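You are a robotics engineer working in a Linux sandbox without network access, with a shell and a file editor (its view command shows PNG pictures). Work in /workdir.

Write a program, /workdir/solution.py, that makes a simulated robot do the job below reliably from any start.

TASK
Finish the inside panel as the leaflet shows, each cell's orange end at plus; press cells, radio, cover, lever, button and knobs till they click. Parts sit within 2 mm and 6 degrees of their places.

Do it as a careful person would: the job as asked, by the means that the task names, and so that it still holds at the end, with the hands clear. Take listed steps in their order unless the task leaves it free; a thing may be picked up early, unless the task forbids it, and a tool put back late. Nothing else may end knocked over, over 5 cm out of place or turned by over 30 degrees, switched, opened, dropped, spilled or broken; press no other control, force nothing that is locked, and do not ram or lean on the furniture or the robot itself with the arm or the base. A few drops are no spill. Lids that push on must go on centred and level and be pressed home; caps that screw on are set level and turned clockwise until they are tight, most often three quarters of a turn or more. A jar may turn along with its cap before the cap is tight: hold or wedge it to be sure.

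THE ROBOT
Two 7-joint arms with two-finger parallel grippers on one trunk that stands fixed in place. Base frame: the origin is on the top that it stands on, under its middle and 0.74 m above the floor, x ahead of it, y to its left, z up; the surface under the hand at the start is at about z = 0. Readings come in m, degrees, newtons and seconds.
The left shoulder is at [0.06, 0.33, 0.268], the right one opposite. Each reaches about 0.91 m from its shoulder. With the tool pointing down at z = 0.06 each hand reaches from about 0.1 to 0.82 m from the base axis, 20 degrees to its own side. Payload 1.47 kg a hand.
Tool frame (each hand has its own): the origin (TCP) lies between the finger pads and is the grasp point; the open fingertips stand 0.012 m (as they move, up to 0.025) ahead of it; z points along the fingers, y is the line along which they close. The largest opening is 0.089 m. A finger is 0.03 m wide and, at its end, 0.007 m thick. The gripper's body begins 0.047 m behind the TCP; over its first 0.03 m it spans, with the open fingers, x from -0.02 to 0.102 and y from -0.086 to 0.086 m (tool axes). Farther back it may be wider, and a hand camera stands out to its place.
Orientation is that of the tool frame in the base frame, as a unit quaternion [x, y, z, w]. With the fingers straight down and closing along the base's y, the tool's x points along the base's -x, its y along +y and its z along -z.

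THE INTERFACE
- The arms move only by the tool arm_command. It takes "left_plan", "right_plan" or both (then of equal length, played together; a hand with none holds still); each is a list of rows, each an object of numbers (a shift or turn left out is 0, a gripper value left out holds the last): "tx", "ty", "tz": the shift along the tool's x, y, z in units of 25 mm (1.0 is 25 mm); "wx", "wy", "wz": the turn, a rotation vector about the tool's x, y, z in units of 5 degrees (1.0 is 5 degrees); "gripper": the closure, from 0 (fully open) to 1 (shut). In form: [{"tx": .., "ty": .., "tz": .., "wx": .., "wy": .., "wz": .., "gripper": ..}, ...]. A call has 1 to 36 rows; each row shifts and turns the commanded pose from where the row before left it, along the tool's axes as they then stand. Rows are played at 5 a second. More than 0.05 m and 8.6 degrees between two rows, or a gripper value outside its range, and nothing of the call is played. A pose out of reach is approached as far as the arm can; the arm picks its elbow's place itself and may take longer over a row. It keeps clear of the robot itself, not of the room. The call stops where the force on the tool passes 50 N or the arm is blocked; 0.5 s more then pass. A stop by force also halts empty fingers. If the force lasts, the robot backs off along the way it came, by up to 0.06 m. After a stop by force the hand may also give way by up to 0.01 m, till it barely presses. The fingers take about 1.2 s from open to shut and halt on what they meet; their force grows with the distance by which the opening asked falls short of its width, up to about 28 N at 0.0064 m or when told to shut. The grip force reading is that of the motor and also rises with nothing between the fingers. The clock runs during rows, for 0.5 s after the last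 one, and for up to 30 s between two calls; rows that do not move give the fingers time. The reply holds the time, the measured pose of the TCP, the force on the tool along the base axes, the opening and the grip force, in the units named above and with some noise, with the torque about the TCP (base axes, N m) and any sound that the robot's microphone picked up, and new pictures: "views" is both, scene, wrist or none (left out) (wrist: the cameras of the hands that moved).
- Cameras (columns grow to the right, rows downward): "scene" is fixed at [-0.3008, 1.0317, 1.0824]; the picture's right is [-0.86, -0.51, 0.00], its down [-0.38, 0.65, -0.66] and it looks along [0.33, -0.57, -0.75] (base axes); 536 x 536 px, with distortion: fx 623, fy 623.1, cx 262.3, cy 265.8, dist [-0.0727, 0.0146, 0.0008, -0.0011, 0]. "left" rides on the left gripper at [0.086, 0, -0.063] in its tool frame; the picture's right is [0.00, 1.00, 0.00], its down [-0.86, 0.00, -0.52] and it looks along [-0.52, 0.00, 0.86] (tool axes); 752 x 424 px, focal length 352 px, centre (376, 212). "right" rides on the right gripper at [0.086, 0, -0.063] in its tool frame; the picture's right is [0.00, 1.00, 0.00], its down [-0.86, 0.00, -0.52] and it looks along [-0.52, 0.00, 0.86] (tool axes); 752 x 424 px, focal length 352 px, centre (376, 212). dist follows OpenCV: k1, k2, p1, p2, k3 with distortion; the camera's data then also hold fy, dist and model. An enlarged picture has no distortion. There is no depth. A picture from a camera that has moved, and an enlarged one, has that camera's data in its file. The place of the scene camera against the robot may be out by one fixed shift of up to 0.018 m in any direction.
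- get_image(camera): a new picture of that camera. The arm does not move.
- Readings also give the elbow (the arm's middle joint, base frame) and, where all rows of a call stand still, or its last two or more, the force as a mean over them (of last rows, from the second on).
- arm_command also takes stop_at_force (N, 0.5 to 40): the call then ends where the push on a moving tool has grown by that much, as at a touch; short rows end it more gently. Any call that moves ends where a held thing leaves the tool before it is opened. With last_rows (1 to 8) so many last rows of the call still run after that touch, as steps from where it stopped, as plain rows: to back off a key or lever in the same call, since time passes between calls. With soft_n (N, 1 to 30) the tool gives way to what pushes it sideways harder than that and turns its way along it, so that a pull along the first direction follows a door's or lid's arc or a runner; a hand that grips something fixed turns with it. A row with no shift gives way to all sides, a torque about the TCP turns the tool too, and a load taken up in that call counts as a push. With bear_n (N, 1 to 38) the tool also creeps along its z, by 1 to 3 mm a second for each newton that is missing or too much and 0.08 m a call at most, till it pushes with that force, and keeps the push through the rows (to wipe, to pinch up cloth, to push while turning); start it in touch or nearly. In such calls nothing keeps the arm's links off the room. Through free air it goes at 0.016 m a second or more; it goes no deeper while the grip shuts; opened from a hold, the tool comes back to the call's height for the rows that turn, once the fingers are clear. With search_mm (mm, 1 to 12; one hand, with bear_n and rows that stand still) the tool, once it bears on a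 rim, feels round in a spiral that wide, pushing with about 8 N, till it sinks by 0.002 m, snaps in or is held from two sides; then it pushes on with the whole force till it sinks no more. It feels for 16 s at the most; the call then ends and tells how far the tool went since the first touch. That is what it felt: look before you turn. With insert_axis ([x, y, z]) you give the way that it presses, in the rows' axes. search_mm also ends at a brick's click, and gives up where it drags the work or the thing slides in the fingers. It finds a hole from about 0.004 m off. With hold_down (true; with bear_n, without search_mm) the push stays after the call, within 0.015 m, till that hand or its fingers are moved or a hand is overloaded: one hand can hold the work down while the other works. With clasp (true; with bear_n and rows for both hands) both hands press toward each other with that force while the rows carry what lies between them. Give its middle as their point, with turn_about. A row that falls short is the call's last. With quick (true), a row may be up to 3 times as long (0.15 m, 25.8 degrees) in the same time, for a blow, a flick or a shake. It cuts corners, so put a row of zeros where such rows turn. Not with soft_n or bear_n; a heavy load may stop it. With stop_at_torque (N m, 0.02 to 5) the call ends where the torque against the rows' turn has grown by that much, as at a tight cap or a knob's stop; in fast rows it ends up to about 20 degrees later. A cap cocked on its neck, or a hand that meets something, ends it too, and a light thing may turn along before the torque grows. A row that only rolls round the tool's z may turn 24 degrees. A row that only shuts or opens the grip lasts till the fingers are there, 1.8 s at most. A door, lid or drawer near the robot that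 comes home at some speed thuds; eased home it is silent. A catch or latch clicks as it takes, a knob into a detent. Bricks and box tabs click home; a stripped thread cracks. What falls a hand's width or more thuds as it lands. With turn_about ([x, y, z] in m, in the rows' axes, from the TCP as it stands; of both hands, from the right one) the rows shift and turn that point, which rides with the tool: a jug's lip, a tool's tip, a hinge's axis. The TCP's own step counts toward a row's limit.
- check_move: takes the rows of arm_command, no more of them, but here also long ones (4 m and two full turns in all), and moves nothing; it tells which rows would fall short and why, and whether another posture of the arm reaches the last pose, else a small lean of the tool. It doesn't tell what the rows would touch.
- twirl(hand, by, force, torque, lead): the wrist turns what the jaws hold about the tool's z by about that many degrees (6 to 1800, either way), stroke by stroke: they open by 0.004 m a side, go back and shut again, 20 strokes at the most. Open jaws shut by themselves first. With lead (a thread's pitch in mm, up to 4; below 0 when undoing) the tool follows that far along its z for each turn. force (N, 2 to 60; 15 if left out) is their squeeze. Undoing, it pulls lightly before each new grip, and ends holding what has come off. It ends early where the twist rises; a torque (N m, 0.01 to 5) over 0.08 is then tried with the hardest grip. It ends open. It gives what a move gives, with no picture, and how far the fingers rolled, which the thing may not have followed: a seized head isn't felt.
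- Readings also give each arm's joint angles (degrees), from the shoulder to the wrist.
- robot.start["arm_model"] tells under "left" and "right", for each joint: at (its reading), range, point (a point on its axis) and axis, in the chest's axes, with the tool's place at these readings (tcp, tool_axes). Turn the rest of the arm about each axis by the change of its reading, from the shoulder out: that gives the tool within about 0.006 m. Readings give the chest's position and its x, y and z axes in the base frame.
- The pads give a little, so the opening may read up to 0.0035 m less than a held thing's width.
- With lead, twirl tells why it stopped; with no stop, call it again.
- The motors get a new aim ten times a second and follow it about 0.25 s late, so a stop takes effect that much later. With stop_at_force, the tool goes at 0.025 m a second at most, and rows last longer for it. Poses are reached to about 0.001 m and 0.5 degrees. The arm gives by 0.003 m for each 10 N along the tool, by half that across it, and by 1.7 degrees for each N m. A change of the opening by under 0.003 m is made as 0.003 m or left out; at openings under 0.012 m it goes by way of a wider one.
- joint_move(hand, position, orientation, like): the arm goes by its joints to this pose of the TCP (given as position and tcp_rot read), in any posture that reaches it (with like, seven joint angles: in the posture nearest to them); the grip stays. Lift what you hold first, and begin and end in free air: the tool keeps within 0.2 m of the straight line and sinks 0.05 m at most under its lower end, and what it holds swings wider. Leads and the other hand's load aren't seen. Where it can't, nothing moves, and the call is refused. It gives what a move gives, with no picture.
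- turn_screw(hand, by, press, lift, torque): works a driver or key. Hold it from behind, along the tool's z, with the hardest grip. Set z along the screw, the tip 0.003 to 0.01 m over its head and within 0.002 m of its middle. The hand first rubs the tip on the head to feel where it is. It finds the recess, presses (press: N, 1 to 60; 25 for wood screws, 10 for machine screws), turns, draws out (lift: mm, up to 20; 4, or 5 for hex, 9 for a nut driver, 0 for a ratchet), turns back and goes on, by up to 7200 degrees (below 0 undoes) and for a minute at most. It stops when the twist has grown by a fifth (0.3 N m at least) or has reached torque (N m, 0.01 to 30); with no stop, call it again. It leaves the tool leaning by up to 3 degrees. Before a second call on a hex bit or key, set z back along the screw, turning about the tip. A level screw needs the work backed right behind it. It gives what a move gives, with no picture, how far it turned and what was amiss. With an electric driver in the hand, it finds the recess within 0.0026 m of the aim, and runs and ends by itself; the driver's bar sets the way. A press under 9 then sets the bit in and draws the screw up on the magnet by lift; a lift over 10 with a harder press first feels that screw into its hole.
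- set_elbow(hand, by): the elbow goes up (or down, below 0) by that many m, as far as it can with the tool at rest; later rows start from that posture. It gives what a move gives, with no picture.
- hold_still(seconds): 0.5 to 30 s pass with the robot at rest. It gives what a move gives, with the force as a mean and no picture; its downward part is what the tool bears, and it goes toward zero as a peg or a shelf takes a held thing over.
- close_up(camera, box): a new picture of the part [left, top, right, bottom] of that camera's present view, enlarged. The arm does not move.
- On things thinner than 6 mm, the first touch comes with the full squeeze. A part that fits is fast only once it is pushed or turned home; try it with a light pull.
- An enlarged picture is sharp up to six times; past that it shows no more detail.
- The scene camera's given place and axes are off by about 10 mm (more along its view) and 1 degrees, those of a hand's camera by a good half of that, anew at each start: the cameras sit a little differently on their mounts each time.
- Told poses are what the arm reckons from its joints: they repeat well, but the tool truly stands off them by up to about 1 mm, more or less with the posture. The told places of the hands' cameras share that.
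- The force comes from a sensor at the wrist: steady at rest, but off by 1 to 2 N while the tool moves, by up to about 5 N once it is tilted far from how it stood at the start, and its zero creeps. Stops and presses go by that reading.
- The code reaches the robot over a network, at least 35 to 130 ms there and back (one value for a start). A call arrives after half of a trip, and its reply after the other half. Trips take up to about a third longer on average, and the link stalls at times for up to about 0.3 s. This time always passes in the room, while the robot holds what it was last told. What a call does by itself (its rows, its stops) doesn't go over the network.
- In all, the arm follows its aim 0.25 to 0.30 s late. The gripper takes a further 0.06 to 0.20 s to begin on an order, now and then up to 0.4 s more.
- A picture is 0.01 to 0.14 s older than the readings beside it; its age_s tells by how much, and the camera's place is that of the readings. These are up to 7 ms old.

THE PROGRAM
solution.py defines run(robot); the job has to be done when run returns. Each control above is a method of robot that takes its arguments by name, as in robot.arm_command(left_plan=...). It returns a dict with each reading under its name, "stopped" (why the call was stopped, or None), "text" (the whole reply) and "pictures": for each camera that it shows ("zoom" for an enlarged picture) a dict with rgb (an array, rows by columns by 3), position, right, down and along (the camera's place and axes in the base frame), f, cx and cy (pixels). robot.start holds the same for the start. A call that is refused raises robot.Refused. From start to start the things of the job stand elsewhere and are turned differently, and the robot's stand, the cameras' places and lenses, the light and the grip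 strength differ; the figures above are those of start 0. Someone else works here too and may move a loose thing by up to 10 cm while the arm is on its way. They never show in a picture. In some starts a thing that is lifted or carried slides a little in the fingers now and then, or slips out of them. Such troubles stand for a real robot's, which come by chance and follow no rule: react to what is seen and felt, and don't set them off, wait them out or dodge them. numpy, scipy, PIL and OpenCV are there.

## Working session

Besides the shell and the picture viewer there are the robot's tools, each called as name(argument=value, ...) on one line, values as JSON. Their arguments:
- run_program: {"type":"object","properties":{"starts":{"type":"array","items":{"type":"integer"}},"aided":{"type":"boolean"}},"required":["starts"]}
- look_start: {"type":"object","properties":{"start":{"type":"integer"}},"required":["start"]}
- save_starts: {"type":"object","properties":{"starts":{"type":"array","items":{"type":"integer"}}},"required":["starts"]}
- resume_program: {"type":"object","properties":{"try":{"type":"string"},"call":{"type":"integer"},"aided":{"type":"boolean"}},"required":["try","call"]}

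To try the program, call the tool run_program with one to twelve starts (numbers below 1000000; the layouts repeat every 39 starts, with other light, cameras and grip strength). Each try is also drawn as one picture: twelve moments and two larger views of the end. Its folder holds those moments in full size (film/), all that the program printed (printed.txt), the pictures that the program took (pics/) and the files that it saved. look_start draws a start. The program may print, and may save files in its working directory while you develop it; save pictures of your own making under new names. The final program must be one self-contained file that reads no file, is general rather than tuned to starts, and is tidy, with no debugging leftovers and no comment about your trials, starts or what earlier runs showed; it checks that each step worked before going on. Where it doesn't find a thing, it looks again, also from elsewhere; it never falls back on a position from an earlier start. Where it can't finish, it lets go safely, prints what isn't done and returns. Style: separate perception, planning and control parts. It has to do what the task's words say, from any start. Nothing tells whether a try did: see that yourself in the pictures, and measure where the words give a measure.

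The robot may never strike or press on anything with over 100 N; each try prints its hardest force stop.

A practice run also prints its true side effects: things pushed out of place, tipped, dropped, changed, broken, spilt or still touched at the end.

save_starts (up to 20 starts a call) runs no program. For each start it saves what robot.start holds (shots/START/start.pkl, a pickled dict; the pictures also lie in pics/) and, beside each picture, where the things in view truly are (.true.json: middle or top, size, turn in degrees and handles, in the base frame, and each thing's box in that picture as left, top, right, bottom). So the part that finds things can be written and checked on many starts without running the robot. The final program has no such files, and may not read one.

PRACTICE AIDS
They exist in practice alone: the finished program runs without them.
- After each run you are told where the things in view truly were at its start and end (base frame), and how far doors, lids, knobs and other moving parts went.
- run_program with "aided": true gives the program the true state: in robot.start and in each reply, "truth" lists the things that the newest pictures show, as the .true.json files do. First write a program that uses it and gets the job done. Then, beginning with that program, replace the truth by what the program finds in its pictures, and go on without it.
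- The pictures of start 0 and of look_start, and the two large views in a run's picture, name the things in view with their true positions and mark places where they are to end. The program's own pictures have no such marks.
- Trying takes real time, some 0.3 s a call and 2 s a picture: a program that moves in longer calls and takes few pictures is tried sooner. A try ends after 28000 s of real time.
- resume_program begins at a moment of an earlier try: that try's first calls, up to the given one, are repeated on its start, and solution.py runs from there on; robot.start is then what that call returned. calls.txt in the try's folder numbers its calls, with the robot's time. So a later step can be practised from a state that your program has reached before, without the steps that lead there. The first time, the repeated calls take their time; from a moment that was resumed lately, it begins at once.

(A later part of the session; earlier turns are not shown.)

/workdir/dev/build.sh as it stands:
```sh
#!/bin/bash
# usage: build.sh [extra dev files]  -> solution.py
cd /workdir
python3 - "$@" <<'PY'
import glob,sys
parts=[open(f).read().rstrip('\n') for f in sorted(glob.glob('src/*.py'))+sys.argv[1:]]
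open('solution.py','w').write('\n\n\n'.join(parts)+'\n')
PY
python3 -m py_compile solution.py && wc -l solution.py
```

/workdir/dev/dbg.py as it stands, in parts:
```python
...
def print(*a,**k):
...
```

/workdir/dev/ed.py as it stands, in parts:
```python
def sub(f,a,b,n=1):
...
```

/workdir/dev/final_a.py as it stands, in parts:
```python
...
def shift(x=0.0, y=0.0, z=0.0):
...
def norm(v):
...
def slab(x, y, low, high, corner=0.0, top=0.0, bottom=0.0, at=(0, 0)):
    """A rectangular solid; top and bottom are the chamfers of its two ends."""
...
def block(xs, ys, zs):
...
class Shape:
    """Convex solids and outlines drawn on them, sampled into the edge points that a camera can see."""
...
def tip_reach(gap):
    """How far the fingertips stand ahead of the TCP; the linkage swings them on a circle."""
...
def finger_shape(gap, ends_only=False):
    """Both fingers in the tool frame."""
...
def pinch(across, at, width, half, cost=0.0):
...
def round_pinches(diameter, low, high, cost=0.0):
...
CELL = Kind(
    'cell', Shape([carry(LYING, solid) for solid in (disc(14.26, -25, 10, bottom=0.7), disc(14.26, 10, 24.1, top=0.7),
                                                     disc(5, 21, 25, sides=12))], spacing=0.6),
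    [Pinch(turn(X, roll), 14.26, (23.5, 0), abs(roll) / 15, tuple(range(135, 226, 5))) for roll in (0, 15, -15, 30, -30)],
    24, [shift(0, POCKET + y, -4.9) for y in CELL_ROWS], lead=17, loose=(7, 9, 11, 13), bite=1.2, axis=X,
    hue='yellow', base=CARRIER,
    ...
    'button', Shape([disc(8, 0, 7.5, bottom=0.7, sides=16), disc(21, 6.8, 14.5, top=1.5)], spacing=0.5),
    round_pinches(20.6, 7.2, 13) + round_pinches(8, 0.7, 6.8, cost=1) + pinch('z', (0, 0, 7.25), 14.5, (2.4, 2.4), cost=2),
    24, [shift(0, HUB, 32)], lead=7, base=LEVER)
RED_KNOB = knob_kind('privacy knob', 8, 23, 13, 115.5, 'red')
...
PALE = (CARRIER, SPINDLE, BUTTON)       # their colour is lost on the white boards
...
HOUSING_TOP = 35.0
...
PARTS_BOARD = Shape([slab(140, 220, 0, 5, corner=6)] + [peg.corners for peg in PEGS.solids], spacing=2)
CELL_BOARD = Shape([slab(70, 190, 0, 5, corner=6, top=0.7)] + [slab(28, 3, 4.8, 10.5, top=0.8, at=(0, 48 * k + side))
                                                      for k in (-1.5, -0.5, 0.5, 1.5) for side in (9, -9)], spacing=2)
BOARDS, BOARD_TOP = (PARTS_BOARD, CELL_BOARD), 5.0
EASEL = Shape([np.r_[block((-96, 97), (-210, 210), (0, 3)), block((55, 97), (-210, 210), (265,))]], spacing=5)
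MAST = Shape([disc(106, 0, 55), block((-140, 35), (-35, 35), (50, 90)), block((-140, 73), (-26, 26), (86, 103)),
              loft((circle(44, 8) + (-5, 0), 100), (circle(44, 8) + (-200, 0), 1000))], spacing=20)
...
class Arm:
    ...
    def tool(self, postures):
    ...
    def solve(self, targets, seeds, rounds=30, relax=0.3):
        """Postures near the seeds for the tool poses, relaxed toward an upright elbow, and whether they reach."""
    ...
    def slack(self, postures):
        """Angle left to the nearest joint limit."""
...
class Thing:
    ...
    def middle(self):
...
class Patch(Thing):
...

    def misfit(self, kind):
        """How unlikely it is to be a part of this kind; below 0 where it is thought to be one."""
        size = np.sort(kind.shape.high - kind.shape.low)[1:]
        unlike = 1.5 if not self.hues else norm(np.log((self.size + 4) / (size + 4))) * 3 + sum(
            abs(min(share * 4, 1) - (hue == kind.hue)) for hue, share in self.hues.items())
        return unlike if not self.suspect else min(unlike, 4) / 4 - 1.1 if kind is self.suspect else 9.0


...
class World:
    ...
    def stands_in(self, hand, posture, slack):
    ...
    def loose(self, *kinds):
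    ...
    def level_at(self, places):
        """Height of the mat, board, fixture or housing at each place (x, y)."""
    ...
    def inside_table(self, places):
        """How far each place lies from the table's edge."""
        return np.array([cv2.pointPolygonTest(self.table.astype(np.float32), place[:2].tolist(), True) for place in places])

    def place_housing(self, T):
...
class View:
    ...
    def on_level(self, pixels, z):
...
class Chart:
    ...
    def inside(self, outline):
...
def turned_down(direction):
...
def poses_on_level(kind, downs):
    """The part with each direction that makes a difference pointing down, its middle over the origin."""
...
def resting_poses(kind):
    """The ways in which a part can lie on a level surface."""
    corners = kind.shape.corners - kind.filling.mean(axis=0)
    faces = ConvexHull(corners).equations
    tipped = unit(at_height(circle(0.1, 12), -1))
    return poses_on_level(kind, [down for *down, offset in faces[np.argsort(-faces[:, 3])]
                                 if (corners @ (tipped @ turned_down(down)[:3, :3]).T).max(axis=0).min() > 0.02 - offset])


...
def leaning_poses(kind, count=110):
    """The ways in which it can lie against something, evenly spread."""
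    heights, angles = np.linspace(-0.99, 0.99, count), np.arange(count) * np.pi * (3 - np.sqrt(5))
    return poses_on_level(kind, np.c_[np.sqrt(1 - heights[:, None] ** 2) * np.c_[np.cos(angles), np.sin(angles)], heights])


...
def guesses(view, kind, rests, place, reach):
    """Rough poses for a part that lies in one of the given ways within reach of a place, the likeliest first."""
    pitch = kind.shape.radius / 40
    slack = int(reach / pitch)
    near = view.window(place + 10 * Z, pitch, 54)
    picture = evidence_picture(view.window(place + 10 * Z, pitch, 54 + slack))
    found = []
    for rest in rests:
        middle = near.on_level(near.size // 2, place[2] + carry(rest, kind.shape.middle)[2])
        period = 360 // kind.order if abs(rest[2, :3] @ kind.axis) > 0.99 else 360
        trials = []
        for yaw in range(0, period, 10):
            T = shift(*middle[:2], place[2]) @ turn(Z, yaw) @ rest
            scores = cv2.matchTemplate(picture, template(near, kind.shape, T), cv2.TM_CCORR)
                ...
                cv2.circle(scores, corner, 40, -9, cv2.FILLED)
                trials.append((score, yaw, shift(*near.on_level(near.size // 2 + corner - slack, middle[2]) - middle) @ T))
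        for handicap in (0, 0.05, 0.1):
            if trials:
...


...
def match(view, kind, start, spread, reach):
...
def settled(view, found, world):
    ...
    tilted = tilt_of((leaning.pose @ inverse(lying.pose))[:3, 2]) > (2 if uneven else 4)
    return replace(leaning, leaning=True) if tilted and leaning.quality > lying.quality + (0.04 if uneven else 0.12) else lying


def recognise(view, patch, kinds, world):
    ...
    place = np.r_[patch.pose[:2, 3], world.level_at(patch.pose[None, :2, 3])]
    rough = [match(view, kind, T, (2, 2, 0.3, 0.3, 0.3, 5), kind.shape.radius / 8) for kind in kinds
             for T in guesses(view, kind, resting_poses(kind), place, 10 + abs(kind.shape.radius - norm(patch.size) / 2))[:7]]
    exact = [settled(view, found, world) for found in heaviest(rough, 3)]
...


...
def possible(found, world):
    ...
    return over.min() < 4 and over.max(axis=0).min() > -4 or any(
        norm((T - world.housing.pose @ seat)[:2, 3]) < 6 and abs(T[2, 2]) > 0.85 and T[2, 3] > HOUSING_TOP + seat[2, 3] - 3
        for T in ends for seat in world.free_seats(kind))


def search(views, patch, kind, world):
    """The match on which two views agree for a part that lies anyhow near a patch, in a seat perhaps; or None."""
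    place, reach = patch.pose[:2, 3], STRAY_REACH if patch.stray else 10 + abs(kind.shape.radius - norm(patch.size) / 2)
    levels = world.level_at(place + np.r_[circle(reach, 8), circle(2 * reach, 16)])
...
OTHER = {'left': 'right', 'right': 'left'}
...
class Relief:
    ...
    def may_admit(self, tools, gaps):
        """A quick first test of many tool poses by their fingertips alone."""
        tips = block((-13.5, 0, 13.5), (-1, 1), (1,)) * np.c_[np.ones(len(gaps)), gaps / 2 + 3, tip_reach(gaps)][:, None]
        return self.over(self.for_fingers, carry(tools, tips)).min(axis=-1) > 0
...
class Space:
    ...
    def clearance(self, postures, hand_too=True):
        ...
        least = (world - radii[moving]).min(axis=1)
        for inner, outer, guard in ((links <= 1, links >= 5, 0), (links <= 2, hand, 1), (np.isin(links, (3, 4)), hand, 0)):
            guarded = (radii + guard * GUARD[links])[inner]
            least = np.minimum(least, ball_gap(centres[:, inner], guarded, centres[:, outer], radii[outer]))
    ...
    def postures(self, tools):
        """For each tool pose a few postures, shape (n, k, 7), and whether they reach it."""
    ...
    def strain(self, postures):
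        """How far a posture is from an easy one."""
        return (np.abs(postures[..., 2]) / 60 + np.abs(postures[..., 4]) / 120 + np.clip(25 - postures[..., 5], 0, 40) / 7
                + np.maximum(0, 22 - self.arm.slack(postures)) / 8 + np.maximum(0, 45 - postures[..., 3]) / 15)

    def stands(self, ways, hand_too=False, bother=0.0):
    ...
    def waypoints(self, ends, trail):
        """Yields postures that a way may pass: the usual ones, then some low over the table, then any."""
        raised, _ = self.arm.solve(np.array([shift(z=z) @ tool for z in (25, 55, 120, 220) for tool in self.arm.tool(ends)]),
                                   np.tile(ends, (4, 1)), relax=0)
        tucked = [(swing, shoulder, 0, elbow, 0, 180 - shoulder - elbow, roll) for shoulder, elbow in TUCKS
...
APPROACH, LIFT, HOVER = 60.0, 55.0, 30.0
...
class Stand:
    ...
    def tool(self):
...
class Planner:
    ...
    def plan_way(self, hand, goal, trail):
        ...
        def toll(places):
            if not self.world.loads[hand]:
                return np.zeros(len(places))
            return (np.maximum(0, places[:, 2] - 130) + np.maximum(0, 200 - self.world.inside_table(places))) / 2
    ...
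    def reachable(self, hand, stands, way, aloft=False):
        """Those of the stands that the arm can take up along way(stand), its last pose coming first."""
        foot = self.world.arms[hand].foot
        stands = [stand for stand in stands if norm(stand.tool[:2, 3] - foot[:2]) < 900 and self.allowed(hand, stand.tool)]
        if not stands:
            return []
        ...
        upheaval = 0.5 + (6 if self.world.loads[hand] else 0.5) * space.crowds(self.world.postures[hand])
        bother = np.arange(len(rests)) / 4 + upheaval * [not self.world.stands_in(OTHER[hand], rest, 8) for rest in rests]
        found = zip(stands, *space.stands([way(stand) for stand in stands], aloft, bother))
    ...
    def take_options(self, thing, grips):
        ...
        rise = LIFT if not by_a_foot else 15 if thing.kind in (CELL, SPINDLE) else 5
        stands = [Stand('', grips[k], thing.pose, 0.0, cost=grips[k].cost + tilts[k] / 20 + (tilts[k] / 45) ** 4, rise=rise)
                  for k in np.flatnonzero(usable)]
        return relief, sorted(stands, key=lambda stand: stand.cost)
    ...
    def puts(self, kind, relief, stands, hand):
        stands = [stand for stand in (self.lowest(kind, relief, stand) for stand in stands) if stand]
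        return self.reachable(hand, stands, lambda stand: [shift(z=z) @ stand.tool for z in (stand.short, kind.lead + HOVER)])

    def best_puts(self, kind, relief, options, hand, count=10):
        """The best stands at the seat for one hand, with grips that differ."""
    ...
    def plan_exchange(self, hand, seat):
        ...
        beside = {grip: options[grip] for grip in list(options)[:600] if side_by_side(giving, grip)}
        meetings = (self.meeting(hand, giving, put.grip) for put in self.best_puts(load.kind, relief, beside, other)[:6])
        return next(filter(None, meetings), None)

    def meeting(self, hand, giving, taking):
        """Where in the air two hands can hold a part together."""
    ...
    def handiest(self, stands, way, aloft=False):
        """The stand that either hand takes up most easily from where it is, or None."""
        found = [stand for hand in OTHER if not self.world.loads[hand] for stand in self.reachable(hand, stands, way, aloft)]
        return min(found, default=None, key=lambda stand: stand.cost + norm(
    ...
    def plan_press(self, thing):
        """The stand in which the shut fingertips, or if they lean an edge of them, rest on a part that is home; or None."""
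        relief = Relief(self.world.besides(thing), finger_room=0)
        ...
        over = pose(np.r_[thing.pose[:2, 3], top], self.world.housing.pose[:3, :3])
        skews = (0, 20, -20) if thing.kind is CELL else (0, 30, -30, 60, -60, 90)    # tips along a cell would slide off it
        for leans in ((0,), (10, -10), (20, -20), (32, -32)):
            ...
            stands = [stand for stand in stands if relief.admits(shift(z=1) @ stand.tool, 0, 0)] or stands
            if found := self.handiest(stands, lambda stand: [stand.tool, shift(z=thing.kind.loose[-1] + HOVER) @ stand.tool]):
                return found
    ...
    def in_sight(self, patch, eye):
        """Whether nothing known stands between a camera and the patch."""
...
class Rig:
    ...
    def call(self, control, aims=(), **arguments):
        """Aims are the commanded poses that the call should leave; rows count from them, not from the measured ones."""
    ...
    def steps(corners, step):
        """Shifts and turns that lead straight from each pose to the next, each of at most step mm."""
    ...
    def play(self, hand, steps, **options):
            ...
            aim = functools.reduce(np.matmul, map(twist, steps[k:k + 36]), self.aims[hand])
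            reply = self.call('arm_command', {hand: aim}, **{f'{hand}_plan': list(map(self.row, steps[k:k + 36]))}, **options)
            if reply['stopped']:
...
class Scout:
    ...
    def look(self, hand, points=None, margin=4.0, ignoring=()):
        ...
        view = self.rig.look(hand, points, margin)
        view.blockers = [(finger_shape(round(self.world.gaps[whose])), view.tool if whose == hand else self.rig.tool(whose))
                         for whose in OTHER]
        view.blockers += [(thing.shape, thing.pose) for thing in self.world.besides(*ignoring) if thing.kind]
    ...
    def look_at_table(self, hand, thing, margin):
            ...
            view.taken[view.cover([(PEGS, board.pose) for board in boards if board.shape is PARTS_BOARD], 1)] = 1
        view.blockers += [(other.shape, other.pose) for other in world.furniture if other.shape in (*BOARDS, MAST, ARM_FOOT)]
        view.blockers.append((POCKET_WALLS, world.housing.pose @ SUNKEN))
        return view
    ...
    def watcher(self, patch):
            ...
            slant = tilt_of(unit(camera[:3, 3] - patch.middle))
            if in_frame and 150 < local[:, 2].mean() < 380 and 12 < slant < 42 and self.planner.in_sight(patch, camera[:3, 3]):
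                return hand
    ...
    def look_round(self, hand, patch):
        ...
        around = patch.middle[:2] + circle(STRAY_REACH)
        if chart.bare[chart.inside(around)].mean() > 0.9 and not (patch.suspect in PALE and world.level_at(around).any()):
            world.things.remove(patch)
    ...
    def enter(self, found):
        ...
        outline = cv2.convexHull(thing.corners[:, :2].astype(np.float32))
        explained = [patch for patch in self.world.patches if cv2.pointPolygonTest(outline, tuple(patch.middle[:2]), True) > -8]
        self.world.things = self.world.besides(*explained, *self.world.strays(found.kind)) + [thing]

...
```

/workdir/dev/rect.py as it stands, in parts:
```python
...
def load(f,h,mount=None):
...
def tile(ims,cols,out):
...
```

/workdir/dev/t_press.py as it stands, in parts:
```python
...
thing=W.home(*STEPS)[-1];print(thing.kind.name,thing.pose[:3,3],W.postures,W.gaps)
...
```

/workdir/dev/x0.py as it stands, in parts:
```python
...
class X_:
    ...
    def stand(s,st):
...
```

```bash
cd /workdir && cat > /tmp/wrap.py <<'E'
exec(open('/workdir/dev/ed.py').read())
sub('b2',"tuple(range(135, 226, 5))) for roll in","tuple(range(135, 226, 5)))\n     for roll in")
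sub('b2',"round_pinches(8, 0.7, 6.8, cost=1) + pinch('z'","round_pinches(8, 0.7, 6.8, cost=1)\n    + pinch('z'")
sub('b2',"""CELL_BOARD = Shape([slab(70, 190, 0, 5, corner=6, top=0.7)] + [slab(28, 3, 4.8, 10.5, top=0.8, at=(0, 48 * k + side))
                                                      for k in (-1.5, -0.5, 0.5, 1.5) for side in (9, -9)], spacing=2)""",
"""CELL_BOARD = Shape([slab(70, 190, 0, 5, corner=6, top=0.7)]
                   + [slab(28, 3, 4.8, 10.5, top=0.8, at=(0, 48 * k + side))
                      for k in (-1.5, -0.5, 0.5, 1.5) for side in (9, -9)], spacing=2)""")
sub('b4',"place[:2].tolist(), True) for place in places])","place[:2].tolist(), True)\n                         for place in places])")
sub('c3',"""    return poses_on_level(kind, [down for *down, offset in faces[np.argsort(-faces[:, 3])]
                                 if (corners @ (tipped @ turned_down(down)[:3, :3]).T).max(axis=0).min() > 0.02 - offset])""",
"""    return poses_on_level(kind, [
        down for *down, offset in faces[np.argsort(-faces[:, 3])]
        if (corners @ (tipped @ turned_down(down)[:3, :3]).T).max(axis=0).min() > 0.02 - offset])""")
sub('c3',"""    return poses_on_level(kind, np.c_[np.sqrt(1 - heights[:, None] ** 2) * np.c_[np.cos(angles), np.sin(angles)], heights])""",
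"""    across = np.sqrt(1 - heights[:, None] ** 2) * np.c_[np.cos(angles), np.sin(angles)]
    return poses_on_level(kind, np.c_[across, heights])""")
sub('c3',"""                trials.append((score, yaw, shift(*near.on_level(near.size // 2 + corner - slack, middle[2]) - middle) @ T))""",
"""                move = near.on_level(near.size // 2 + corner - slack, middle[2]) - middle
                trials.append((score, yaw, shift(*move) @ T))""")
sub('c3',"""    return replace(leaning, leaning=True) if tilted and leaning.quality > lying.quality + (0.04 if uneven else 0.12) else lying""",
"""    better = leaning.quality > lying.quality + (0.04 if uneven else 0.12)
    return replace(leaning, leaning=True) if tilted and better else lying""")
sub('c3',"""    rough = [match(view, kind, T, (2, 2, 0.3, 0.3, 0.3, 5), kind.shape.radius / 8) for kind in kinds
             for T in guesses(view, kind, resting_poses(kind), place, 10 + abs(kind.shape.radius - norm(patch.size) / 2))[:7]]""",
"""    rough = [match(view, kind, T, (2, 2, 0.3, 0.3, 0.3, 5), kind.shape.radius / 8) for kind in kinds
             for T in guesses(view, kind, resting_poses(kind), place, patch.play(kind))[:7]]""")
sub('c3',"STRAY_REACH if patch.stray else 10 + abs(kind.shape.radius - norm(patch.size) / 2)","STRAY_REACH if patch.stray else patch.play(kind)")
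sub('b4',"""    def misfit(self, kind):""","""    def play(self, kind):
        \"\"\"How far from its middle that of a part of this kind may lie.\"\"\"
        return 10 + abs(kind.shape.radius - norm(self.size) / 2)

    def misfit(self, kind):""")
sub('c3',"abs(T[2, 2]) > 0.85 and T[2, 3] > HOUSING_TOP + seat[2, 3] - 3\n        for T in ends","abs(T[2, 2]) > 0.85\n        and T[2, 3] > HOUSING_TOP + seat[2, 3] - 3 for T in ends")
sub('d2',"""        tips = block((-13.5, 0, 13.5), (-1, 1), (1,)) * np.c_[np.ones(len(gaps)), gaps / 2 + 3, tip_reach(gaps)][:, None]""",
"""        scales = np.c_[np.ones(len(gaps)), gaps / 2 + 3, tip_reach(gaps)]
        tips = block((-13.5, 0, 13.5), (-1, 1), (1,)) * scales[:, None]""")
sub('d2',"(links <= 2, hand, 1), (np.isin","(links <= 2, hand, 1),\n                                    (np.isin")
sub('d2',"""np.abs(postures[..., 4]) / 120 + np.clip(25 - postures[..., 5], 0, 40) / 7
                + np.maximum(0, 22 - self.arm.slack(postures)) / 8 + np.maximum""","""np.abs(postures[..., 4]) / 120
                + np.clip(25 - postures[..., 5], 0, 40) / 7 + np.maximum(0, 22 - self.arm.slack(postures)) / 8
                + np.maximum""")
sub('d2',"""        raised, _ = self.arm.solve(np.array([shift(z=z) @ tool for z in (25, 55, 120, 220) for tool in self.arm.tool(ends)]),
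                                   np.tile(ends, (4, 1)), relax=0)""","""        above = np.array([shift(z=z) @ tool for z in (25, 55, 120, 220) for tool in self.arm.tool(ends)])
        raised, _ = self.arm.solve(above, np.tile(ends, (4, 1)), relax=0)""")
sub('d3',"[stand for stand in stands if norm(stand.tool[:2, 3] - foot[:2]) < 900","[stand for stand in stands\n                  if norm(stand.tool[:2, 3] - foot[:2]) < 900")
sub('d3',"""        bother = np.arange(len(rests)) / 4 + upheaval * [not self.world.stands_in(OTHER[hand], rest, 8) for rest in rests]""",
"""        elsewhere = [not self.world.stands_in(OTHER[hand], rest, 8) for rest in rests]
        bother = np.arange(len(rests)) / 4 + upheaval * elsewhere""")
sub('d3',"""0.0, cost=grips[k].cost + tilts[k] / 20 + (tilts[k] / 45) ** 4, rise=rise)
                  for k in""","""0.0, rise=rise,
                        cost=grips[k].cost + tilts[k] / 20 + (tilts[k] / 45) ** 4) for k in""")
sub('d3',"return self.reachable(hand, stands, lambda stand: [shift(z=z)","return self.reachable(hand, stands,\n                              lambda stand: [shift(z=z)")
sub('d3',"""        meetings = (self.meeting(hand, giving, put.grip) for put in self.best_puts(load.kind, relief, beside, other)[:6])
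        return next(filter(None, meetings), None)""","""        puts = self.best_puts(load.kind, relief, beside, other)[:6]
        return next(filter(None, (self.meeting(hand, giving, put.grip) for put in puts)), None)""")
sub('d3',"if not self.world.loads[hand] for stand in self.reachable","if not self.world.loads[hand]\n                 for stand in self.reachable")
sub('d3',"The stand in which the shut fingertips, or if they lean an edge of them, rest on a part that is home; or None.","The stand in which the shut fingertips, or an edge of them, rest on a part that is home; or None.")
sub('d3',"""        skews = (0, 20, -20) if thing.kind is CELL else (0, 30, -30, 60, -60, 90)    # tips along a cell would slide off it""",
"""        # Tips that lie along a cell would slide off it.
        skews = (0, 20, -20) if thing.kind is CELL else (0, 30, -30, 60, -60, 90)
        hover = shift(z=thing.kind.loose[-1] + HOVER)""")
sub('d3',"[stand.tool, shift(z=thing.kind.loose[-1] + HOVER) @ stand.tool]","[stand.tool, hover @ stand.tool]")
sub('e1',"""            reply = self.call('arm_command', {hand: aim}, **{f'{hand}_plan': list(map(self.row, steps[k:k + 36]))}, **options)""",
"""            rows = list(map(self.row, steps[k:k + 36]))
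            reply = self.call('arm_command', {hand: aim}, **{f'{hand}_plan': rows}, **options)""")
sub('e3',"""        view.blockers = [(finger_shape(round(self.world.gaps[whose])), view.tool if whose == hand else self.rig.tool(whose))
                         for whose in OTHER]""","""        view.blockers = [(finger_shape(round(self.world.gaps[whose])),
                          view.tool if whose == hand else self.rig.tool(whose)) for whose in OTHER]""")
sub('e3',"for other in world.furniture if other.shape in (*BOARDS, MAST","for other in world.furniture\n                          if other.shape in (*BOARDS, MAST")
sub('e3',"""            if in_frame and 150 < local[:, 2].mean() < 380 and 12 < slant < 42 and self.planner.in_sight(patch, camera[:3, 3]):""",
"""            well_placed = in_frame and 150 < local[:, 2].mean() < 380 and 12 < slant < 42
            if well_placed and self.planner.in_sight(patch, camera[:3, 3]):""")
sub('e3',"""        if chart.bare[chart.inside(around)].mean() > 0.9 and not (patch.suspect in PALE and world.level_at(around).any()):""",
"""        would_show = not (patch.suspect in PALE and world.level_at(around).any())
        if would_show and chart.bare[chart.inside(around)].mean() > 0.9:""")
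sub('e3',"[patch for patch in self.world.patches if cv2.pointPolygonTest","[patch for patch in self.world.patches\n                     if cv2.pointPolygonTest")
E
python3 /tmp/wrap.py && dev/build.sh && awk 'length>120{print FILENAME":"FNR": "$0}' src/*.py; diff dev/final_a.py solution.py | grep -c '^>'; OMP_NUM_THREADS=1 python3 -c "import solution; print('ok')"; OMP_NUM_THREADS=1 timeout 500 python3 dev/t_plan.py 3 2>&1 | tail -14
```

```text
2633 solution.py
64
ok
3 | radi L c15 t0 w28 [386  77] | carr R c9 t0 w58 [138  89] | cell L c7 t0 w14 [226 -83] | cell L c6 t0 w14 [ 197 -121] | cell L c6 t0 w14 [ 167 -159] | cell L c9 t0 w14 [ 138 -197] | cove L c6 t0 w12 [ 370 -164] | cass L c11 t0 w22 [496 370] | spin L c11 t0 w8 [212 529] | leve L c8 t20 w35 [292 631] | butt R c9 t30 w21 [138 260] | priv L c8 t0 w8 [301 521] | thum L c8 t0 w8 [408 324]
```

run_program(starts=[235,237,238,240,241,242,243,244,246,248,250,251])

```text
start 235: the program ran to its end; ended at 720 s after 405 calls; force stops 0; side effects: none; picture: runs/034_start235/film.png
truly, at the start (base frame, m): cell carrier middle [0.383, -0.159, 0.011], turned 137.0 degrees; return spring cassette middle [0.167, -0.061, 0.009], turned 82.0 degrees; lever spindle middle [0.237, 0.341, 0.025], turned -90.0 degrees; radio module middle [0.421, 0.004, 0.005], turned 179.0 degrees; alkaline cell middle [0.264, -0.289, 0.012], turned -95.0 degrees; alkaline cell middle [0.26, -0.337, 0.012], turned 85.0 degrees; alkaline cell middle [0.256, -0.384, 0.012], turned 85.0 degrees; alkaline cell middle [0.252, -0.432, 0.012], turned -95.0 degrees; cell cover middle [0.144, -0.45, 0.009], turned 69.0 degrees; paddle lever middle [0.324, 0.455, 0.01], turned 148.0 degrees; lever button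 middle [0.419, 0.22, 0.007], turned 74.0 degrees; thumb turn knob middle [0.363, -0.009, 0.013], turned 84.0 degrees; privacy turn knob middle [0.34, 0.099, 0.013], turned 17.0 degrees; inside panel leaflet middle [0.558, -0.02, 0.133], turned -87.0 degrees; lever parts board middle [0.272, 0.266, 0.013], turned -90.0 degrees; inside panel housing middle [0.27, -0.05, 0.022], turned -90.0 degrees
truly, at the end (base frame, m): return spring cassette middle [0.27, -0.037, 0.034], turned 90.0 degrees; radio module middle [0.27, -0.09, 0.032], turned -90.0 degrees; cell cover middle [0.27, -0.16, 0.044], turned 90.0 degrees; paddle lever middle [0.27, -0.064, 0.059], turned -90.0 degrees; lever button middle [0.27, -0.038, 0.075], turned 30.0 degrees; thumb turn knob middle [0.27, 0.018, 0.039], turned 90.0 degrees; privacy turn knob middle [0.27, 0.066, 0.039], turned 90.0 degrees
All parts are fitted.

start 237: the program ran to its end; ended at 865 s after 439 calls; force stops 0; side effects: none; picture: runs/034_start237/film.png
truly, at the start (base frame, m): cell carrier middle [0.138, 0.089, 0.011], turned -77.0 degrees; return spring cassette middle [0.496, 0.37, 0.009], turned -36.0 degrees; lever spindle middle [0.213, 0.529, 0.025], turned -89.0 degrees; radio module middle [0.386, 0.077, 0.005], turned -96.0 degrees; alkaline cell middle [0.226, -0.084, 0.012], turned -128.0 degrees; alkaline cell middle [0.197, -0.121, 0.012], turned 52.0 degrees; alkaline cell middle [0.167, -0.159, 0.012], turned 52.0 degrees; alkaline cell middle [0.138, -0.197, 0.012], turned -128.0 degrees; cell cover middle [0.37, -0.164, 0.009], turned -119.0 degrees; paddle lever middle [0.292, 0.631, 0.01], turned -37.0 degrees; thumb turn knob middle [0.408, 0.324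, 0.013], turned -25.0 degrees; privacy turn knob middle [0.302, 0.521, 0.018], turned -164.0 degrees; inside panel leaflet middle [0.577, 0.034, 0.133], turned -97.0 degrees; inside panel housing middle [0.27, 0.15, 0.022], turned -90.0 degrees; lever parts board middle [0.249, 0.455, 0.013], turned -89.0 degrees; cell board middle [0.181, -0.141, 0.005], turned -128.0 degrees
truly, at the end (base frame, m): return spring cassette middle [0.271, 0.162, 0.034], turned -90.0 degrees; radio module middle [0.271, 0.11, 0.033], turned -90.0 degrees; cell cover middle [0.27, 0.04, 0.044], turned 89.0 degrees; paddle lever middle [0.27, 0.136, 0.059], turned -90.0 degrees; lever button middle [0.27, 0.162, 0.075], turned -150.0 degrees; thumb turn knob middle [0.27, 0.218, 0.039], turned -90.0 degrees; privacy turn knob middle [0.27, 0.266, 0.039], turned 90.0 degrees
All parts are fitted.

start 238: the program ran to its end; ended at 2370 s after 754 calls; force stops 0; side effects: none; picture: runs/034_start238/film.png
truly, at the start (base frame, m): cell carrier middle [0.423, -0.478, 0.011], turned 106.0 degrees; return spring cassette middle [0.052, -0.178, 0.009], turned 21.0 degrees; lever spindle middle [0.2, 0.2, 0.025], turned -90.0 degrees; radio module middle [0.344, 0.059, 0.005], turned -109.0 degrees; alkaline cell middle [0.119, -0.464, 0.012], turned -108.0 degrees; alkaline cell middle [0.104, -0.509, 0.012], turned 72.0 degrees; alkaline cell middle [0.089, -0.555, 0.012], turned 72.0 degrees; alkaline cell middle [0.075, -0.601, 0.012], turned -108.0 degrees; cell cover middle [0.478, -0.623, 0.009], turned 144.0 degrees; paddle lever middle [0.284, 0.19, 0.015], turned -133.0 degrees; lever button middle [0.342, -0.319, 0.007], turned -34.0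 degrees; thumb turn knob middle [0.124, 0.038, 0.013], turned 146.0 degrees; privacy turn knob middle [0.098, -0.105, 0.013], turned 151.0 degrees; inside panel leaflet middle [0.492, -0.175, 0.133], turned -95.0 degrees; cell board middle [0.096, -0.533, 0.005], turned -108.0 degrees; inside panel housing middle [0.22, -0.2, 0.022], turned -90.0 degrees
truly, at the end (base frame, m): return spring cassette middle [0.221, -0.188, 0.034], turned 90.0 degrees; radio module middle [0.221, -0.24, 0.033], turned -90.0 degrees; cell cover middle [0.221, -0.31, 0.044], turned 90.0 degrees; paddle lever middle [0.22, -0.214, 0.059], turned -90.0 degrees; lever button middle [0.221, -0.188, 0.075], turned 45.0 degrees; thumb turn knob middle [0.221, -0.132, 0.039], turned 90.0 degrees; privacy turn knob middle [0.221, -0.084, 0.039], turned 90.0 degrees
Trying again: the cell slipped out of the fingers.
Trying again: the cassette slipped out of the fingers.
Trying again: the cassette is not where it was.
Trying again: the cassette is not where it was.
Trying again: the cassette lies a little otherwise than it seemed.
Trying again: the spindle slipped out of the fingers.
Trying again: the spindle is not where it was.
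All parts are fitted.

start 240: the program ran to its end; ended at 752 s after 415 calls; force stops 0; side effects: none; picture: runs/034_start240/film.png
truly, at the start (base frame, m): cell carrier middle [0.32, -0.343, 0.011], turned -94.0 degrees; radio module middle [0.417, 0.015, 0.005], turned -64.0 degrees; alkaline cell middle [0.202, -0.326, 0.012], turned -97.0 degrees; alkaline cell middle [0.196, -0.374, 0.012], turned 83.0 degrees; alkaline cell middle [0.19, -0.421, 0.012], turned 83.0 degrees; alkaline cell middle [0.184, -0.469, 0.012], turned -97.0 degrees; cell cover middle [0.405, -0.174, 0.009], turned -176.0 degrees; paddle lever middle [0.091, 0.207, 0.01], turned 120.0 degrees; lever button middle [0.396, -0.059, 0.007], turned -150.0 degrees; privacy turn knob middle [0.362, 0.017, 0.013], turned -22.0 degrees; inside panel leaflet middle [0.599, -0.174, 0.133], turned -87.0 degrees; inside panel housing middle [0.27, -0.1, 0.022], turned -90.0 degrees; foam block middle [0.87, -0.41, 0.13]; cell board middle [0.193, -0.399, 0.005], turned -97.0 degrees
truly, at the end (base frame, m): return spring cassette middle [0.27, -0.088, 0.034], turned -90.0 degrees; radio module middle [0.271, -0.14, 0.033], turned -90.0 degrees; cell cover middle [0.271, -0.21, 0.044], turned -90.0 degrees; paddle lever middle [0.27, -0.114, 0.059], turned -90.0 degrees; lever button middle [0.271, -0.088, 0.075], turned -61.0 degrees; thumb turn knob middle [0.271, -0.032, 0.039], turned -90.0 degrees; privacy turn knob middle [0.27, 0.016, 0.039], turned 90.0 degrees
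All parts are fitted.

start 241: the program ran to its end; ended at 815 s after 418 calls; force stops 0; side effects: none; picture: runs/034_start241/film.png
truly, at the start (base frame, m): cell carrier middle [0.206, -0.228, 0.011], turned 110.0 degrees; return spring cassette middle [0.495, 0.468, 0.009], turned 39.0 degrees; lever spindle middle [0.24, 0.684, 0.025], turned -93.0 degrees; radio module middle [0.364, 0.212, 0.005], turned -162.0 degrees; alkaline cell middle [0.146, 0.08, 0.012], turned -94.0 degrees; alkaline cell middle [0.143, 0.032, 0.012], turned 86.0 degrees; alkaline cell middle [0.139, -0.016, 0.012], turned 86.0 degrees; alkaline cell middle [0.136, -0.064, 0.012], turned -94.0 degrees; cell cover middle [0.319, -0.265, 0.009], turned 104.0 degrees; paddle lever middle [0.243, 0.754, 0.01], turned 148.0 degrees; thumb turn knob middle [0.414, 0.417, 0.013], turned 141.0 degrees; privacy turn knob middle [0.367, 0.268, 0.013], turned -1.0 degrees; inside panel leaflet middle [0.588, 0.161, 0.133], turned -85.0 degrees; lever parts board middle [0.272, 0.608, 0.013], turned -93.0 degrees; inside panel housing middle [0.27, 0.25, 0.022], turned -90.0 degrees; cell board middle [0.141, 0.007, 0.005], turned -94.0 degrees
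truly, at the end (base frame, m): return spring cassette middle [0.27, 0.262, 0.034], turned -89.0 degrees; radio module middle [0.27, 0.21, 0.033], turned 90.0 degrees; cell cover middle [0.27, 0.14, 0.044], turned 90.0 degrees; paddle lever middle [0.27, 0.236, 0.059], turned -89.0 degrees; lever button middle [0.27, 0.262, 0.075], turned -179.0 degrees; thumb turn knob middle [0.27, 0.318, 0.039], turned 90.0 degrees; privacy turn knob middle [0.27, 0.366, 0.039], turned 90.0 degrees
Trying again: the lever slipped out of the fingers.
All parts are fitted.

start 242: the program ran to its end; ended at 858 s after 452 calls; force stops 0; side effects: none; picture: runs/034_start242/film.png
truly, at the start (base frame, m): cell carrier middle [0.429, -0.39, 0.011], turned -100.0 degrees; return spring cassette middle [0.339, -0.027, 0.009], turned -6.0 degrees; radio module middle [0.185, -0.323, 0.005], turned 53.0 degrees; alkaline cell middle [0.301, -0.404, 0.012], turned -100.0 degrees; alkaline cell middle [0.293, -0.451, 0.012], turned 80.0 degrees; alkaline cell middle [0.285, -0.499, 0.012], turned 80.0 degrees; alkaline cell middle [0.278, -0.546, 0.012], turned -100.0 degrees; cell cover middle [0.036, -0.512, 0.009], turned 86.0 degrees; paddle lever middle [0.159, 0.049, 0.01], turned -65.0 degrees; lever button middle [0.466, 0.172, 0.007], turned -134.0 degrees; thumb turn knob middle [0.396, 0.127, 0.013], turned -8.0 degrees; privacy turn knob middle [0.172, -0.038, 0.013], turned -21.0 degrees; inside panel leaflet middle [0.548, -0.08, 0.133], turned -85.0 degrees; inside panel housing middle [0.27, -0.15, 0.022], turned -90.0 degrees; lever parts board middle [0.285, 0.175, 0.013], turned -90.0 degrees; cell board middle [0.289, -0.476,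 0.005], turned -100.0 degrees
truly, at the end (base frame, m): return spring cassette middle [0.27, -0.138, 0.034], turned 91.0 degrees; radio module middle [0.27, -0.19, 0.033], turned -90.0 degrees; cell cover middle [0.27, -0.26, 0.044], turned -90.0 degrees; paddle lever middle [0.27, -0.164, 0.059], turned -89.0 degrees; lever button middle [0.27, -0.138, 0.075], turned 136.0 degrees; thumb turn knob middle [0.27, -0.082, 0.039], turned -90.0 degrees; privacy turn knob middle [0.27, -0.034, 0.039], turned -90.0 degrees
Trying again: the radio slipped out of the fingers.
Trying again: the carrier has moved in the fingers.
Trying again: the cell slipped out of the fingers.
All parts are fitted.

start 243: the program ran to its end; ended at 791 s after 409 calls; force stops 0; side effects: none; picture: runs/034_start243/film.png
truly, at the start (base frame, m): cell carrier middle [0.382, -0.226, 0.011], turned -99.0 degrees; return spring cassette middle [0.433, -0.04, 0.009], turned 96.0 degrees; lever spindle middle [0.25, 0.402, 0.025], turned -89.0 degrees; radio module middle [0.378, -0.021, 0.005], turned -17.0 degrees; alkaline cell middle [0.234, -0.259, 0.012], turned -103.0 degrees; alkaline cell middle [0.223, -0.306, 0.012], turned 77.0 degrees; alkaline cell middle [0.212, -0.352, 0.012], turned 77.0 degrees; alkaline cell middle [0.201, -0.399, 0.012], turned -103.0 degrees; cell cover middle [0.46, -0.346, 0.009], turned -24.0 degrees; paddle lever middle [0.347, 0.328, 0.016], turned -106.0 degrees; lever button middle [0.396, 0.452, 0.007], turned 127.0 degrees; thumb turn knob middle [0.436, 0.258, 0.013], turned -1.0 degrees; privacy turn knob middle [0.151, 0.257, 0.013], turned 128.0 degrees; inside panel leaflet middle [0.596, 0.016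, 0.133], turned -95.0 degrees; inside panel housing middle [0.27, 0.0, 0.022], turned -90.0 degrees; cell board middle [0.217, -0.33, 0.005], turned -103.0 degrees
truly, at the end (base frame, m): return spring cassette middle [0.271, 0.013, 0.034], turned 90.0 degrees; cell cover middle [0.271, -0.109, 0.044], turned -90.0 degrees; paddle lever middle [0.27, -0.013, 0.059], turned -90.0 degrees; lever button middle [0.27, 0.013, 0.075], turned -60.0 degrees; thumb turn knob middle [0.27, 0.069, 0.039], turned -90.0 degrees; privacy turn knob middle [0.27, 0.117, 0.039], turned -90.0 degrees
All parts are fitted.

start 244: the program ran to its end; ended at 882 s after 468 calls; force stops 0; side effects: none; picture: runs/034_start244/film.png
truly, at the start (base frame, m): cell carrier middle [0.083, -0.114, 0.011], turned 43.0 degrees; return spring cassette middle [0.085, 0.453, 0.009], turned 133.0 degrees; lever spindle middle [0.262, 0.436, 0.025], turned -86.0 degrees; radio module middle [0.352, -0.15, 0.005], turned -117.0 degrees; alkaline cell middle [0.25, -0.187, 0.012], turned -90.0 degrees; alkaline cell middle [0.25, -0.235, 0.012], turned 90.0 degrees; alkaline cell middle [0.25, -0.283, 0.012], turned 90.0 degrees; alkaline cell middle [0.25, -0.331, 0.012], turned -90.0 degrees; cell cover middle [0.412, -0.448, 0.009], turned -63.0 degrees; paddle lever middle [0.307, 0.395, 0.015], turned 97.0 degrees; lever button middle [0.312, 0.309, 0.012], turned 74.0 degrees; thumb turn knob middle [0.354, 0.311, 0.018], turned -87.0 degrees; privacy turn knob middle [0.157, 0.501, 0.013], turned 131.0 degrees; inside panel leaflet middle [0.598, -0.018, 0.133], turned -85.0 degrees; inside panel housing middle [0.27, 0.05, 0.022], turned -90.0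 degrees; lever parts board middle [0.302, 0.363, 0.013], turned -86.0 degrees
truly, at the end (base frame, m): return spring cassette middle [0.27, 0.062, 0.034], turned 90.0 degrees; radio module middle [0.27, 0.011, 0.033], turned 90.0 degrees; cell cover middle [0.27, -0.059, 0.044], turned 90.0 degrees; paddle lever middle [0.271, 0.037, 0.059], turned -89.0 degrees; lever button middle [0.27, 0.063, 0.075], turned 121.0 degrees; thumb turn knob middle [0.27, 0.119, 0.039], turned 90.0 degrees; privacy turn knob middle [0.27, 0.167, 0.039], turned 89.0 degrees
All parts are fitted.

start 246: the program ran to its end; ended at 752 s after 397 calls; force stops 0; side effects: none; picture: runs/034_start246/film.png
truly, at the start (base frame, m): cell carrier middle [0.533, -0.45, 0.011], turned -56.0 degrees; return spring cassette middle [0.184, 0.107, 0.009], turned 88.0 degrees; lever spindle middle [0.295, 0.364, 0.025], turned -102.0 degrees; radio module middle [0.463, 0.01, 0.005], turned 163.0 degrees; alkaline cell middle [0.23, -0.275, 0.012], turned -108.0 degrees; alkaline cell middle [0.215, -0.321, 0.012], turned 72.0 degrees; alkaline cell middle [0.2, -0.367, 0.012], turned 72.0 degrees; alkaline cell middle [0.184, -0.412, 0.012], turned -108.0 degrees; cell cover middle [0.34, -0.544, 0.009], turned 16.0 degrees; paddle lever middle [0.394, 0.079, 0.01], turned -10.0 degrees; lever button middle [0.152, -0.051, 0.007], turned 133.0 degrees; thumb turn knob middle [0.111, 0.226, 0.013], turned -121.0 degrees; privacy turn knob middle [0.391, -0.023, 0.013], turned -119.0 degrees; inside panel leaflet middle [0.61, 0.042, 0.133], turned -91.0 degrees; inside panel housing middle [0.27, -0.05, 0.022], turned -90.0 degrees; lever parts board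 middle [0.314, 0.283, 0.013], turned -102.0 degrees
truly, at the end (base frame, m): return spring cassette middle [0.27, -0.038, 0.034], turned -90.0 degrees; radio module middle [0.27, -0.09, 0.033], turned -90.0 degrees; cell cover middle [0.27, -0.16, 0.044], turned 90.0 degrees; paddle lever middle [0.27, -0.064, 0.059], turned -90.0 degrees; lever button middle [0.27, -0.038, 0.075], turned -1.0 degrees; thumb turn knob middle [0.27, 0.018, 0.039], turned -89.0 degrees; privacy turn knob middle [0.27, 0.066, 0.039], turned -90.0 degrees
All parts are fitted.

start 248: the program ran to its end; ended at 920 s after 447 calls; force stops 0; side effects: none; picture: runs/034_start248/film.png
truly, at the start (base frame, m): cell carrier middle [0.286, -0.19, 0.011], turned -68.0 degrees; return spring cassette middle [0.439, 0.172, 0.009], turned 168.0 degrees; lever spindle middle [0.274, 0.574, 0.025], turned -82.0 degrees; radio module middle [0.4, -0.036, 0.005], turned 171.0 degrees; alkaline cell middle [0.148, -0.015, 0.012], turned -108.0 degrees; alkaline cell middle [0.133, -0.061, 0.012], turned 72.0 degrees; alkaline cell middle [0.118, -0.107, 0.012], turned 72.0 degrees; alkaline cell middle [0.103, -0.152, 0.012], turned -108.0 degrees; cell cover middle [0.554, -0.238, 0.009], turned 162.0 degrees; paddle lever middle [0.342, 0.582, 0.016], turned -99.0 degrees; lever button middle [0.196, 0.453, 0.007], turned 166.0 degrees; thumb turn knob middle [0.175, 0.153, 0.013], turned 8.0 degrees; privacy turn knob middle [0.354, 0.17, 0.013], turned -85.0 degrees; inside panel leaflet middle [0.577, 0.061, 0.133], turned -91.0 degrees; lever parts board middle [0.319, 0.504, 0.013], turned -82.0 degrees; inside panel housing middle [0.27, 0.15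, 0.022], turned -90.0 degrees
truly, at the end (base frame, m): return spring cassette middle [0.271, 0.163, 0.034], turned -89.0 degrees; cell cover middle [0.27, 0.04, 0.044], turned -90.0 degrees; paddle lever middle [0.271, 0.136, 0.059], turned -90.0 degrees; lever button middle [0.27, 0.162, 0.075], turned -14.0 degrees; thumb turn knob middle [0.27, 0.218, 0.039], turned -90.0 degrees; privacy turn knob middle [0.27, 0.266, 0.039], turned 90.0 degrees
Trying again: the cover slipped out of the fingers.
Trying again: the lever has moved in the fingers.
All parts are fitted.

start 250: the program ran to its end; ended at 1187 s after 526 calls; force stops 0; side effects: none; picture: runs/034_start250/film.png
truly, at the start (base frame, m): cell carrier middle [0.373, 0.013, 0.011], turned 71.0 degrees; lever spindle middle [0.25, 0.55, 0.025], turned -90.0 degrees; radio module middle [0.401, 0.419, 0.005], turned 37.0 degrees; alkaline cell middle [0.152, 0.028, 0.012], turned -89.0 degrees; alkaline cell middle [0.153, -0.02, 0.012], turned 91.0 degrees; alkaline cell middle [0.154, -0.068, 0.012], turned 91.0 degrees; alkaline cell middle [0.154, -0.116, 0.012], turned -89.0 degrees; cell cover middle [0.364, -0.307, 0.009], turned -158.0 degrees; paddle lever middle [0.432, 0.574, 0.01], turned -55.0 degrees; lever button middle [0.337, 0.425, 0.012], turned -151.0 degrees; thumb turn knob middle [0.265, 0.366, 0.018], turned -178.0 degrees; privacy turn knob middle [0.369, 0.309, 0.013], turned 173.0 degrees; inside panel leaflet middle [0.561, 0.219, 0.133], turned -86.0 degrees; lever parts board middle [0.285, 0.475, 0.013], turned -90.0 degrees; inside panel housing middle [0.27, 0.15, 0.022], turned -90.0 degrees; cell board middle [0.153, -0.045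, 0.005], turned -89.0 degrees
truly, at the end (base frame, m): return spring cassette middle [0.269, 0.162, 0.034], turned -90.0 degrees; radio module middle [0.27, 0.11, 0.033], turned -90.0 degrees; cell cover middle [0.27, 0.04, 0.044], turned -90.0 degrees; paddle lever middle [0.27, 0.136, 0.059], turned -90.0 degrees; lever button middle [0.269, 0.162, 0.075], turned 120.0 degrees; thumb turn knob middle [0.269, 0.218, 0.039], turned 90.0 degrees; privacy turn knob middle [0.269, 0.266, 0.039], turned 90.0 degrees
All parts are fitted.

start 251: the program ran to its end; ended at 940 s after 461 calls; force stops 0; side effects: none; picture: runs/034_start251/film.png
truly, at the start (base frame, m): cell carrier middle [0.285, -0.211, 0.011], turned 3.0 degrees; return spring cassette middle [0.184, 0.216, 0.009], turned 105.0 degrees; radio module middle [0.381, 0.338, 0.005], turned -69.0 degrees; alkaline cell middle [0.103, -0.064, 0.012], turned -78.0 degrees; alkaline cell middle [0.113, -0.111, 0.012], turned 102.0 degrees; alkaline cell middle [0.123, -0.158, 0.012], turned 102.0 degrees; alkaline cell middle [0.132, -0.205, 0.012], turned -78.0 degrees; cell cover middle [0.431, -0.236, 0.009], turned 147.0 degrees; paddle lever middle [0.472, 0.467, 0.01], turned -172.0 degrees; lever button middle [0.089, 0.236, 0.007], turned 172.0 degrees; thumb turn knob middle [0.03, 0.452, 0.013], turned -155.0 degrees; privacy turn knob middle [0.361, 0.183, 0.013], turned -98.0 degrees; inside panel leaflet middle [0.577, 0.17, 0.133], turned -85.0 degrees; lever parts board middle [0.295, 0.492, 0.013], turned -84.0 degrees; inside panel housing middle [0.27, 0.15, 0.022], turned -90.0 degrees
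truly, at the end (base frame, m): return spring cassette middle [0.271, 0.163, 0.034], turned 90.0 degrees; radio module middle [0.271, 0.111, 0.033], turned 90.0 degrees; cell cover middle [0.27, 0.041, 0.044], turned -90.0 degrees; paddle lever middle [0.271, 0.137, 0.059], turned -90.0 degrees; lever button middle [0.27, 0.163, 0.075], turned 0.0 degrees; thumb turn knob middle [0.27, 0.219, 0.039], turned 91.0 degrees; privacy turn knob middle [0.27, 0.267, 0.039], turned -90.0 degrees
Trying again: the fingers missed the privacy knob.
All parts are fitted.
```

```bash
cd /workdir && ls runs/034_start238 runs/034_start238/film && ls runs/034_start238/pics | wc -l && ls runs/034_start238/pics | head -8 && head -5 runs/034_start238/calls.txt | cut -c1-250; cat runs/034_start238/pics/$(ls runs/034_start238/pics | grep json | sed -n 30p) | head -c 900
```

```text
runs/034_start238:
calls.txt
film
film.png
pics
printed.txt
solution.py

runs/034_start238/film:
00_0s.png
01_62s.png
02_124s.png
03_188s.png
04_298s.png
05_465s.png
06_741s.png
07_1043s.png
08_1333s.png
09_1580s.png
10_1954s.png
11_2370s.png
402
000_left.json
000_left.png
000_right.json
000_right.png
000_scene.json
000_scene.png
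006_left.json
006_left.png
1 1.0 s arm_command
2 2.0 s arm_command
3 4.6 s joint_move
4 7.9 s joint_move
5 8.0 s get_image
{"position": [0.2202, -0.1883, 0.0994], "right": [1.0, -0.0026, 0.002], "down": [-0.0029, -0.4777, 0.8785], "along": [-0.0013, -0.8785, -0.4777], "f": 351.5, "cx": 376.0, "cy": 212.0, "age_s": 0.041}
```

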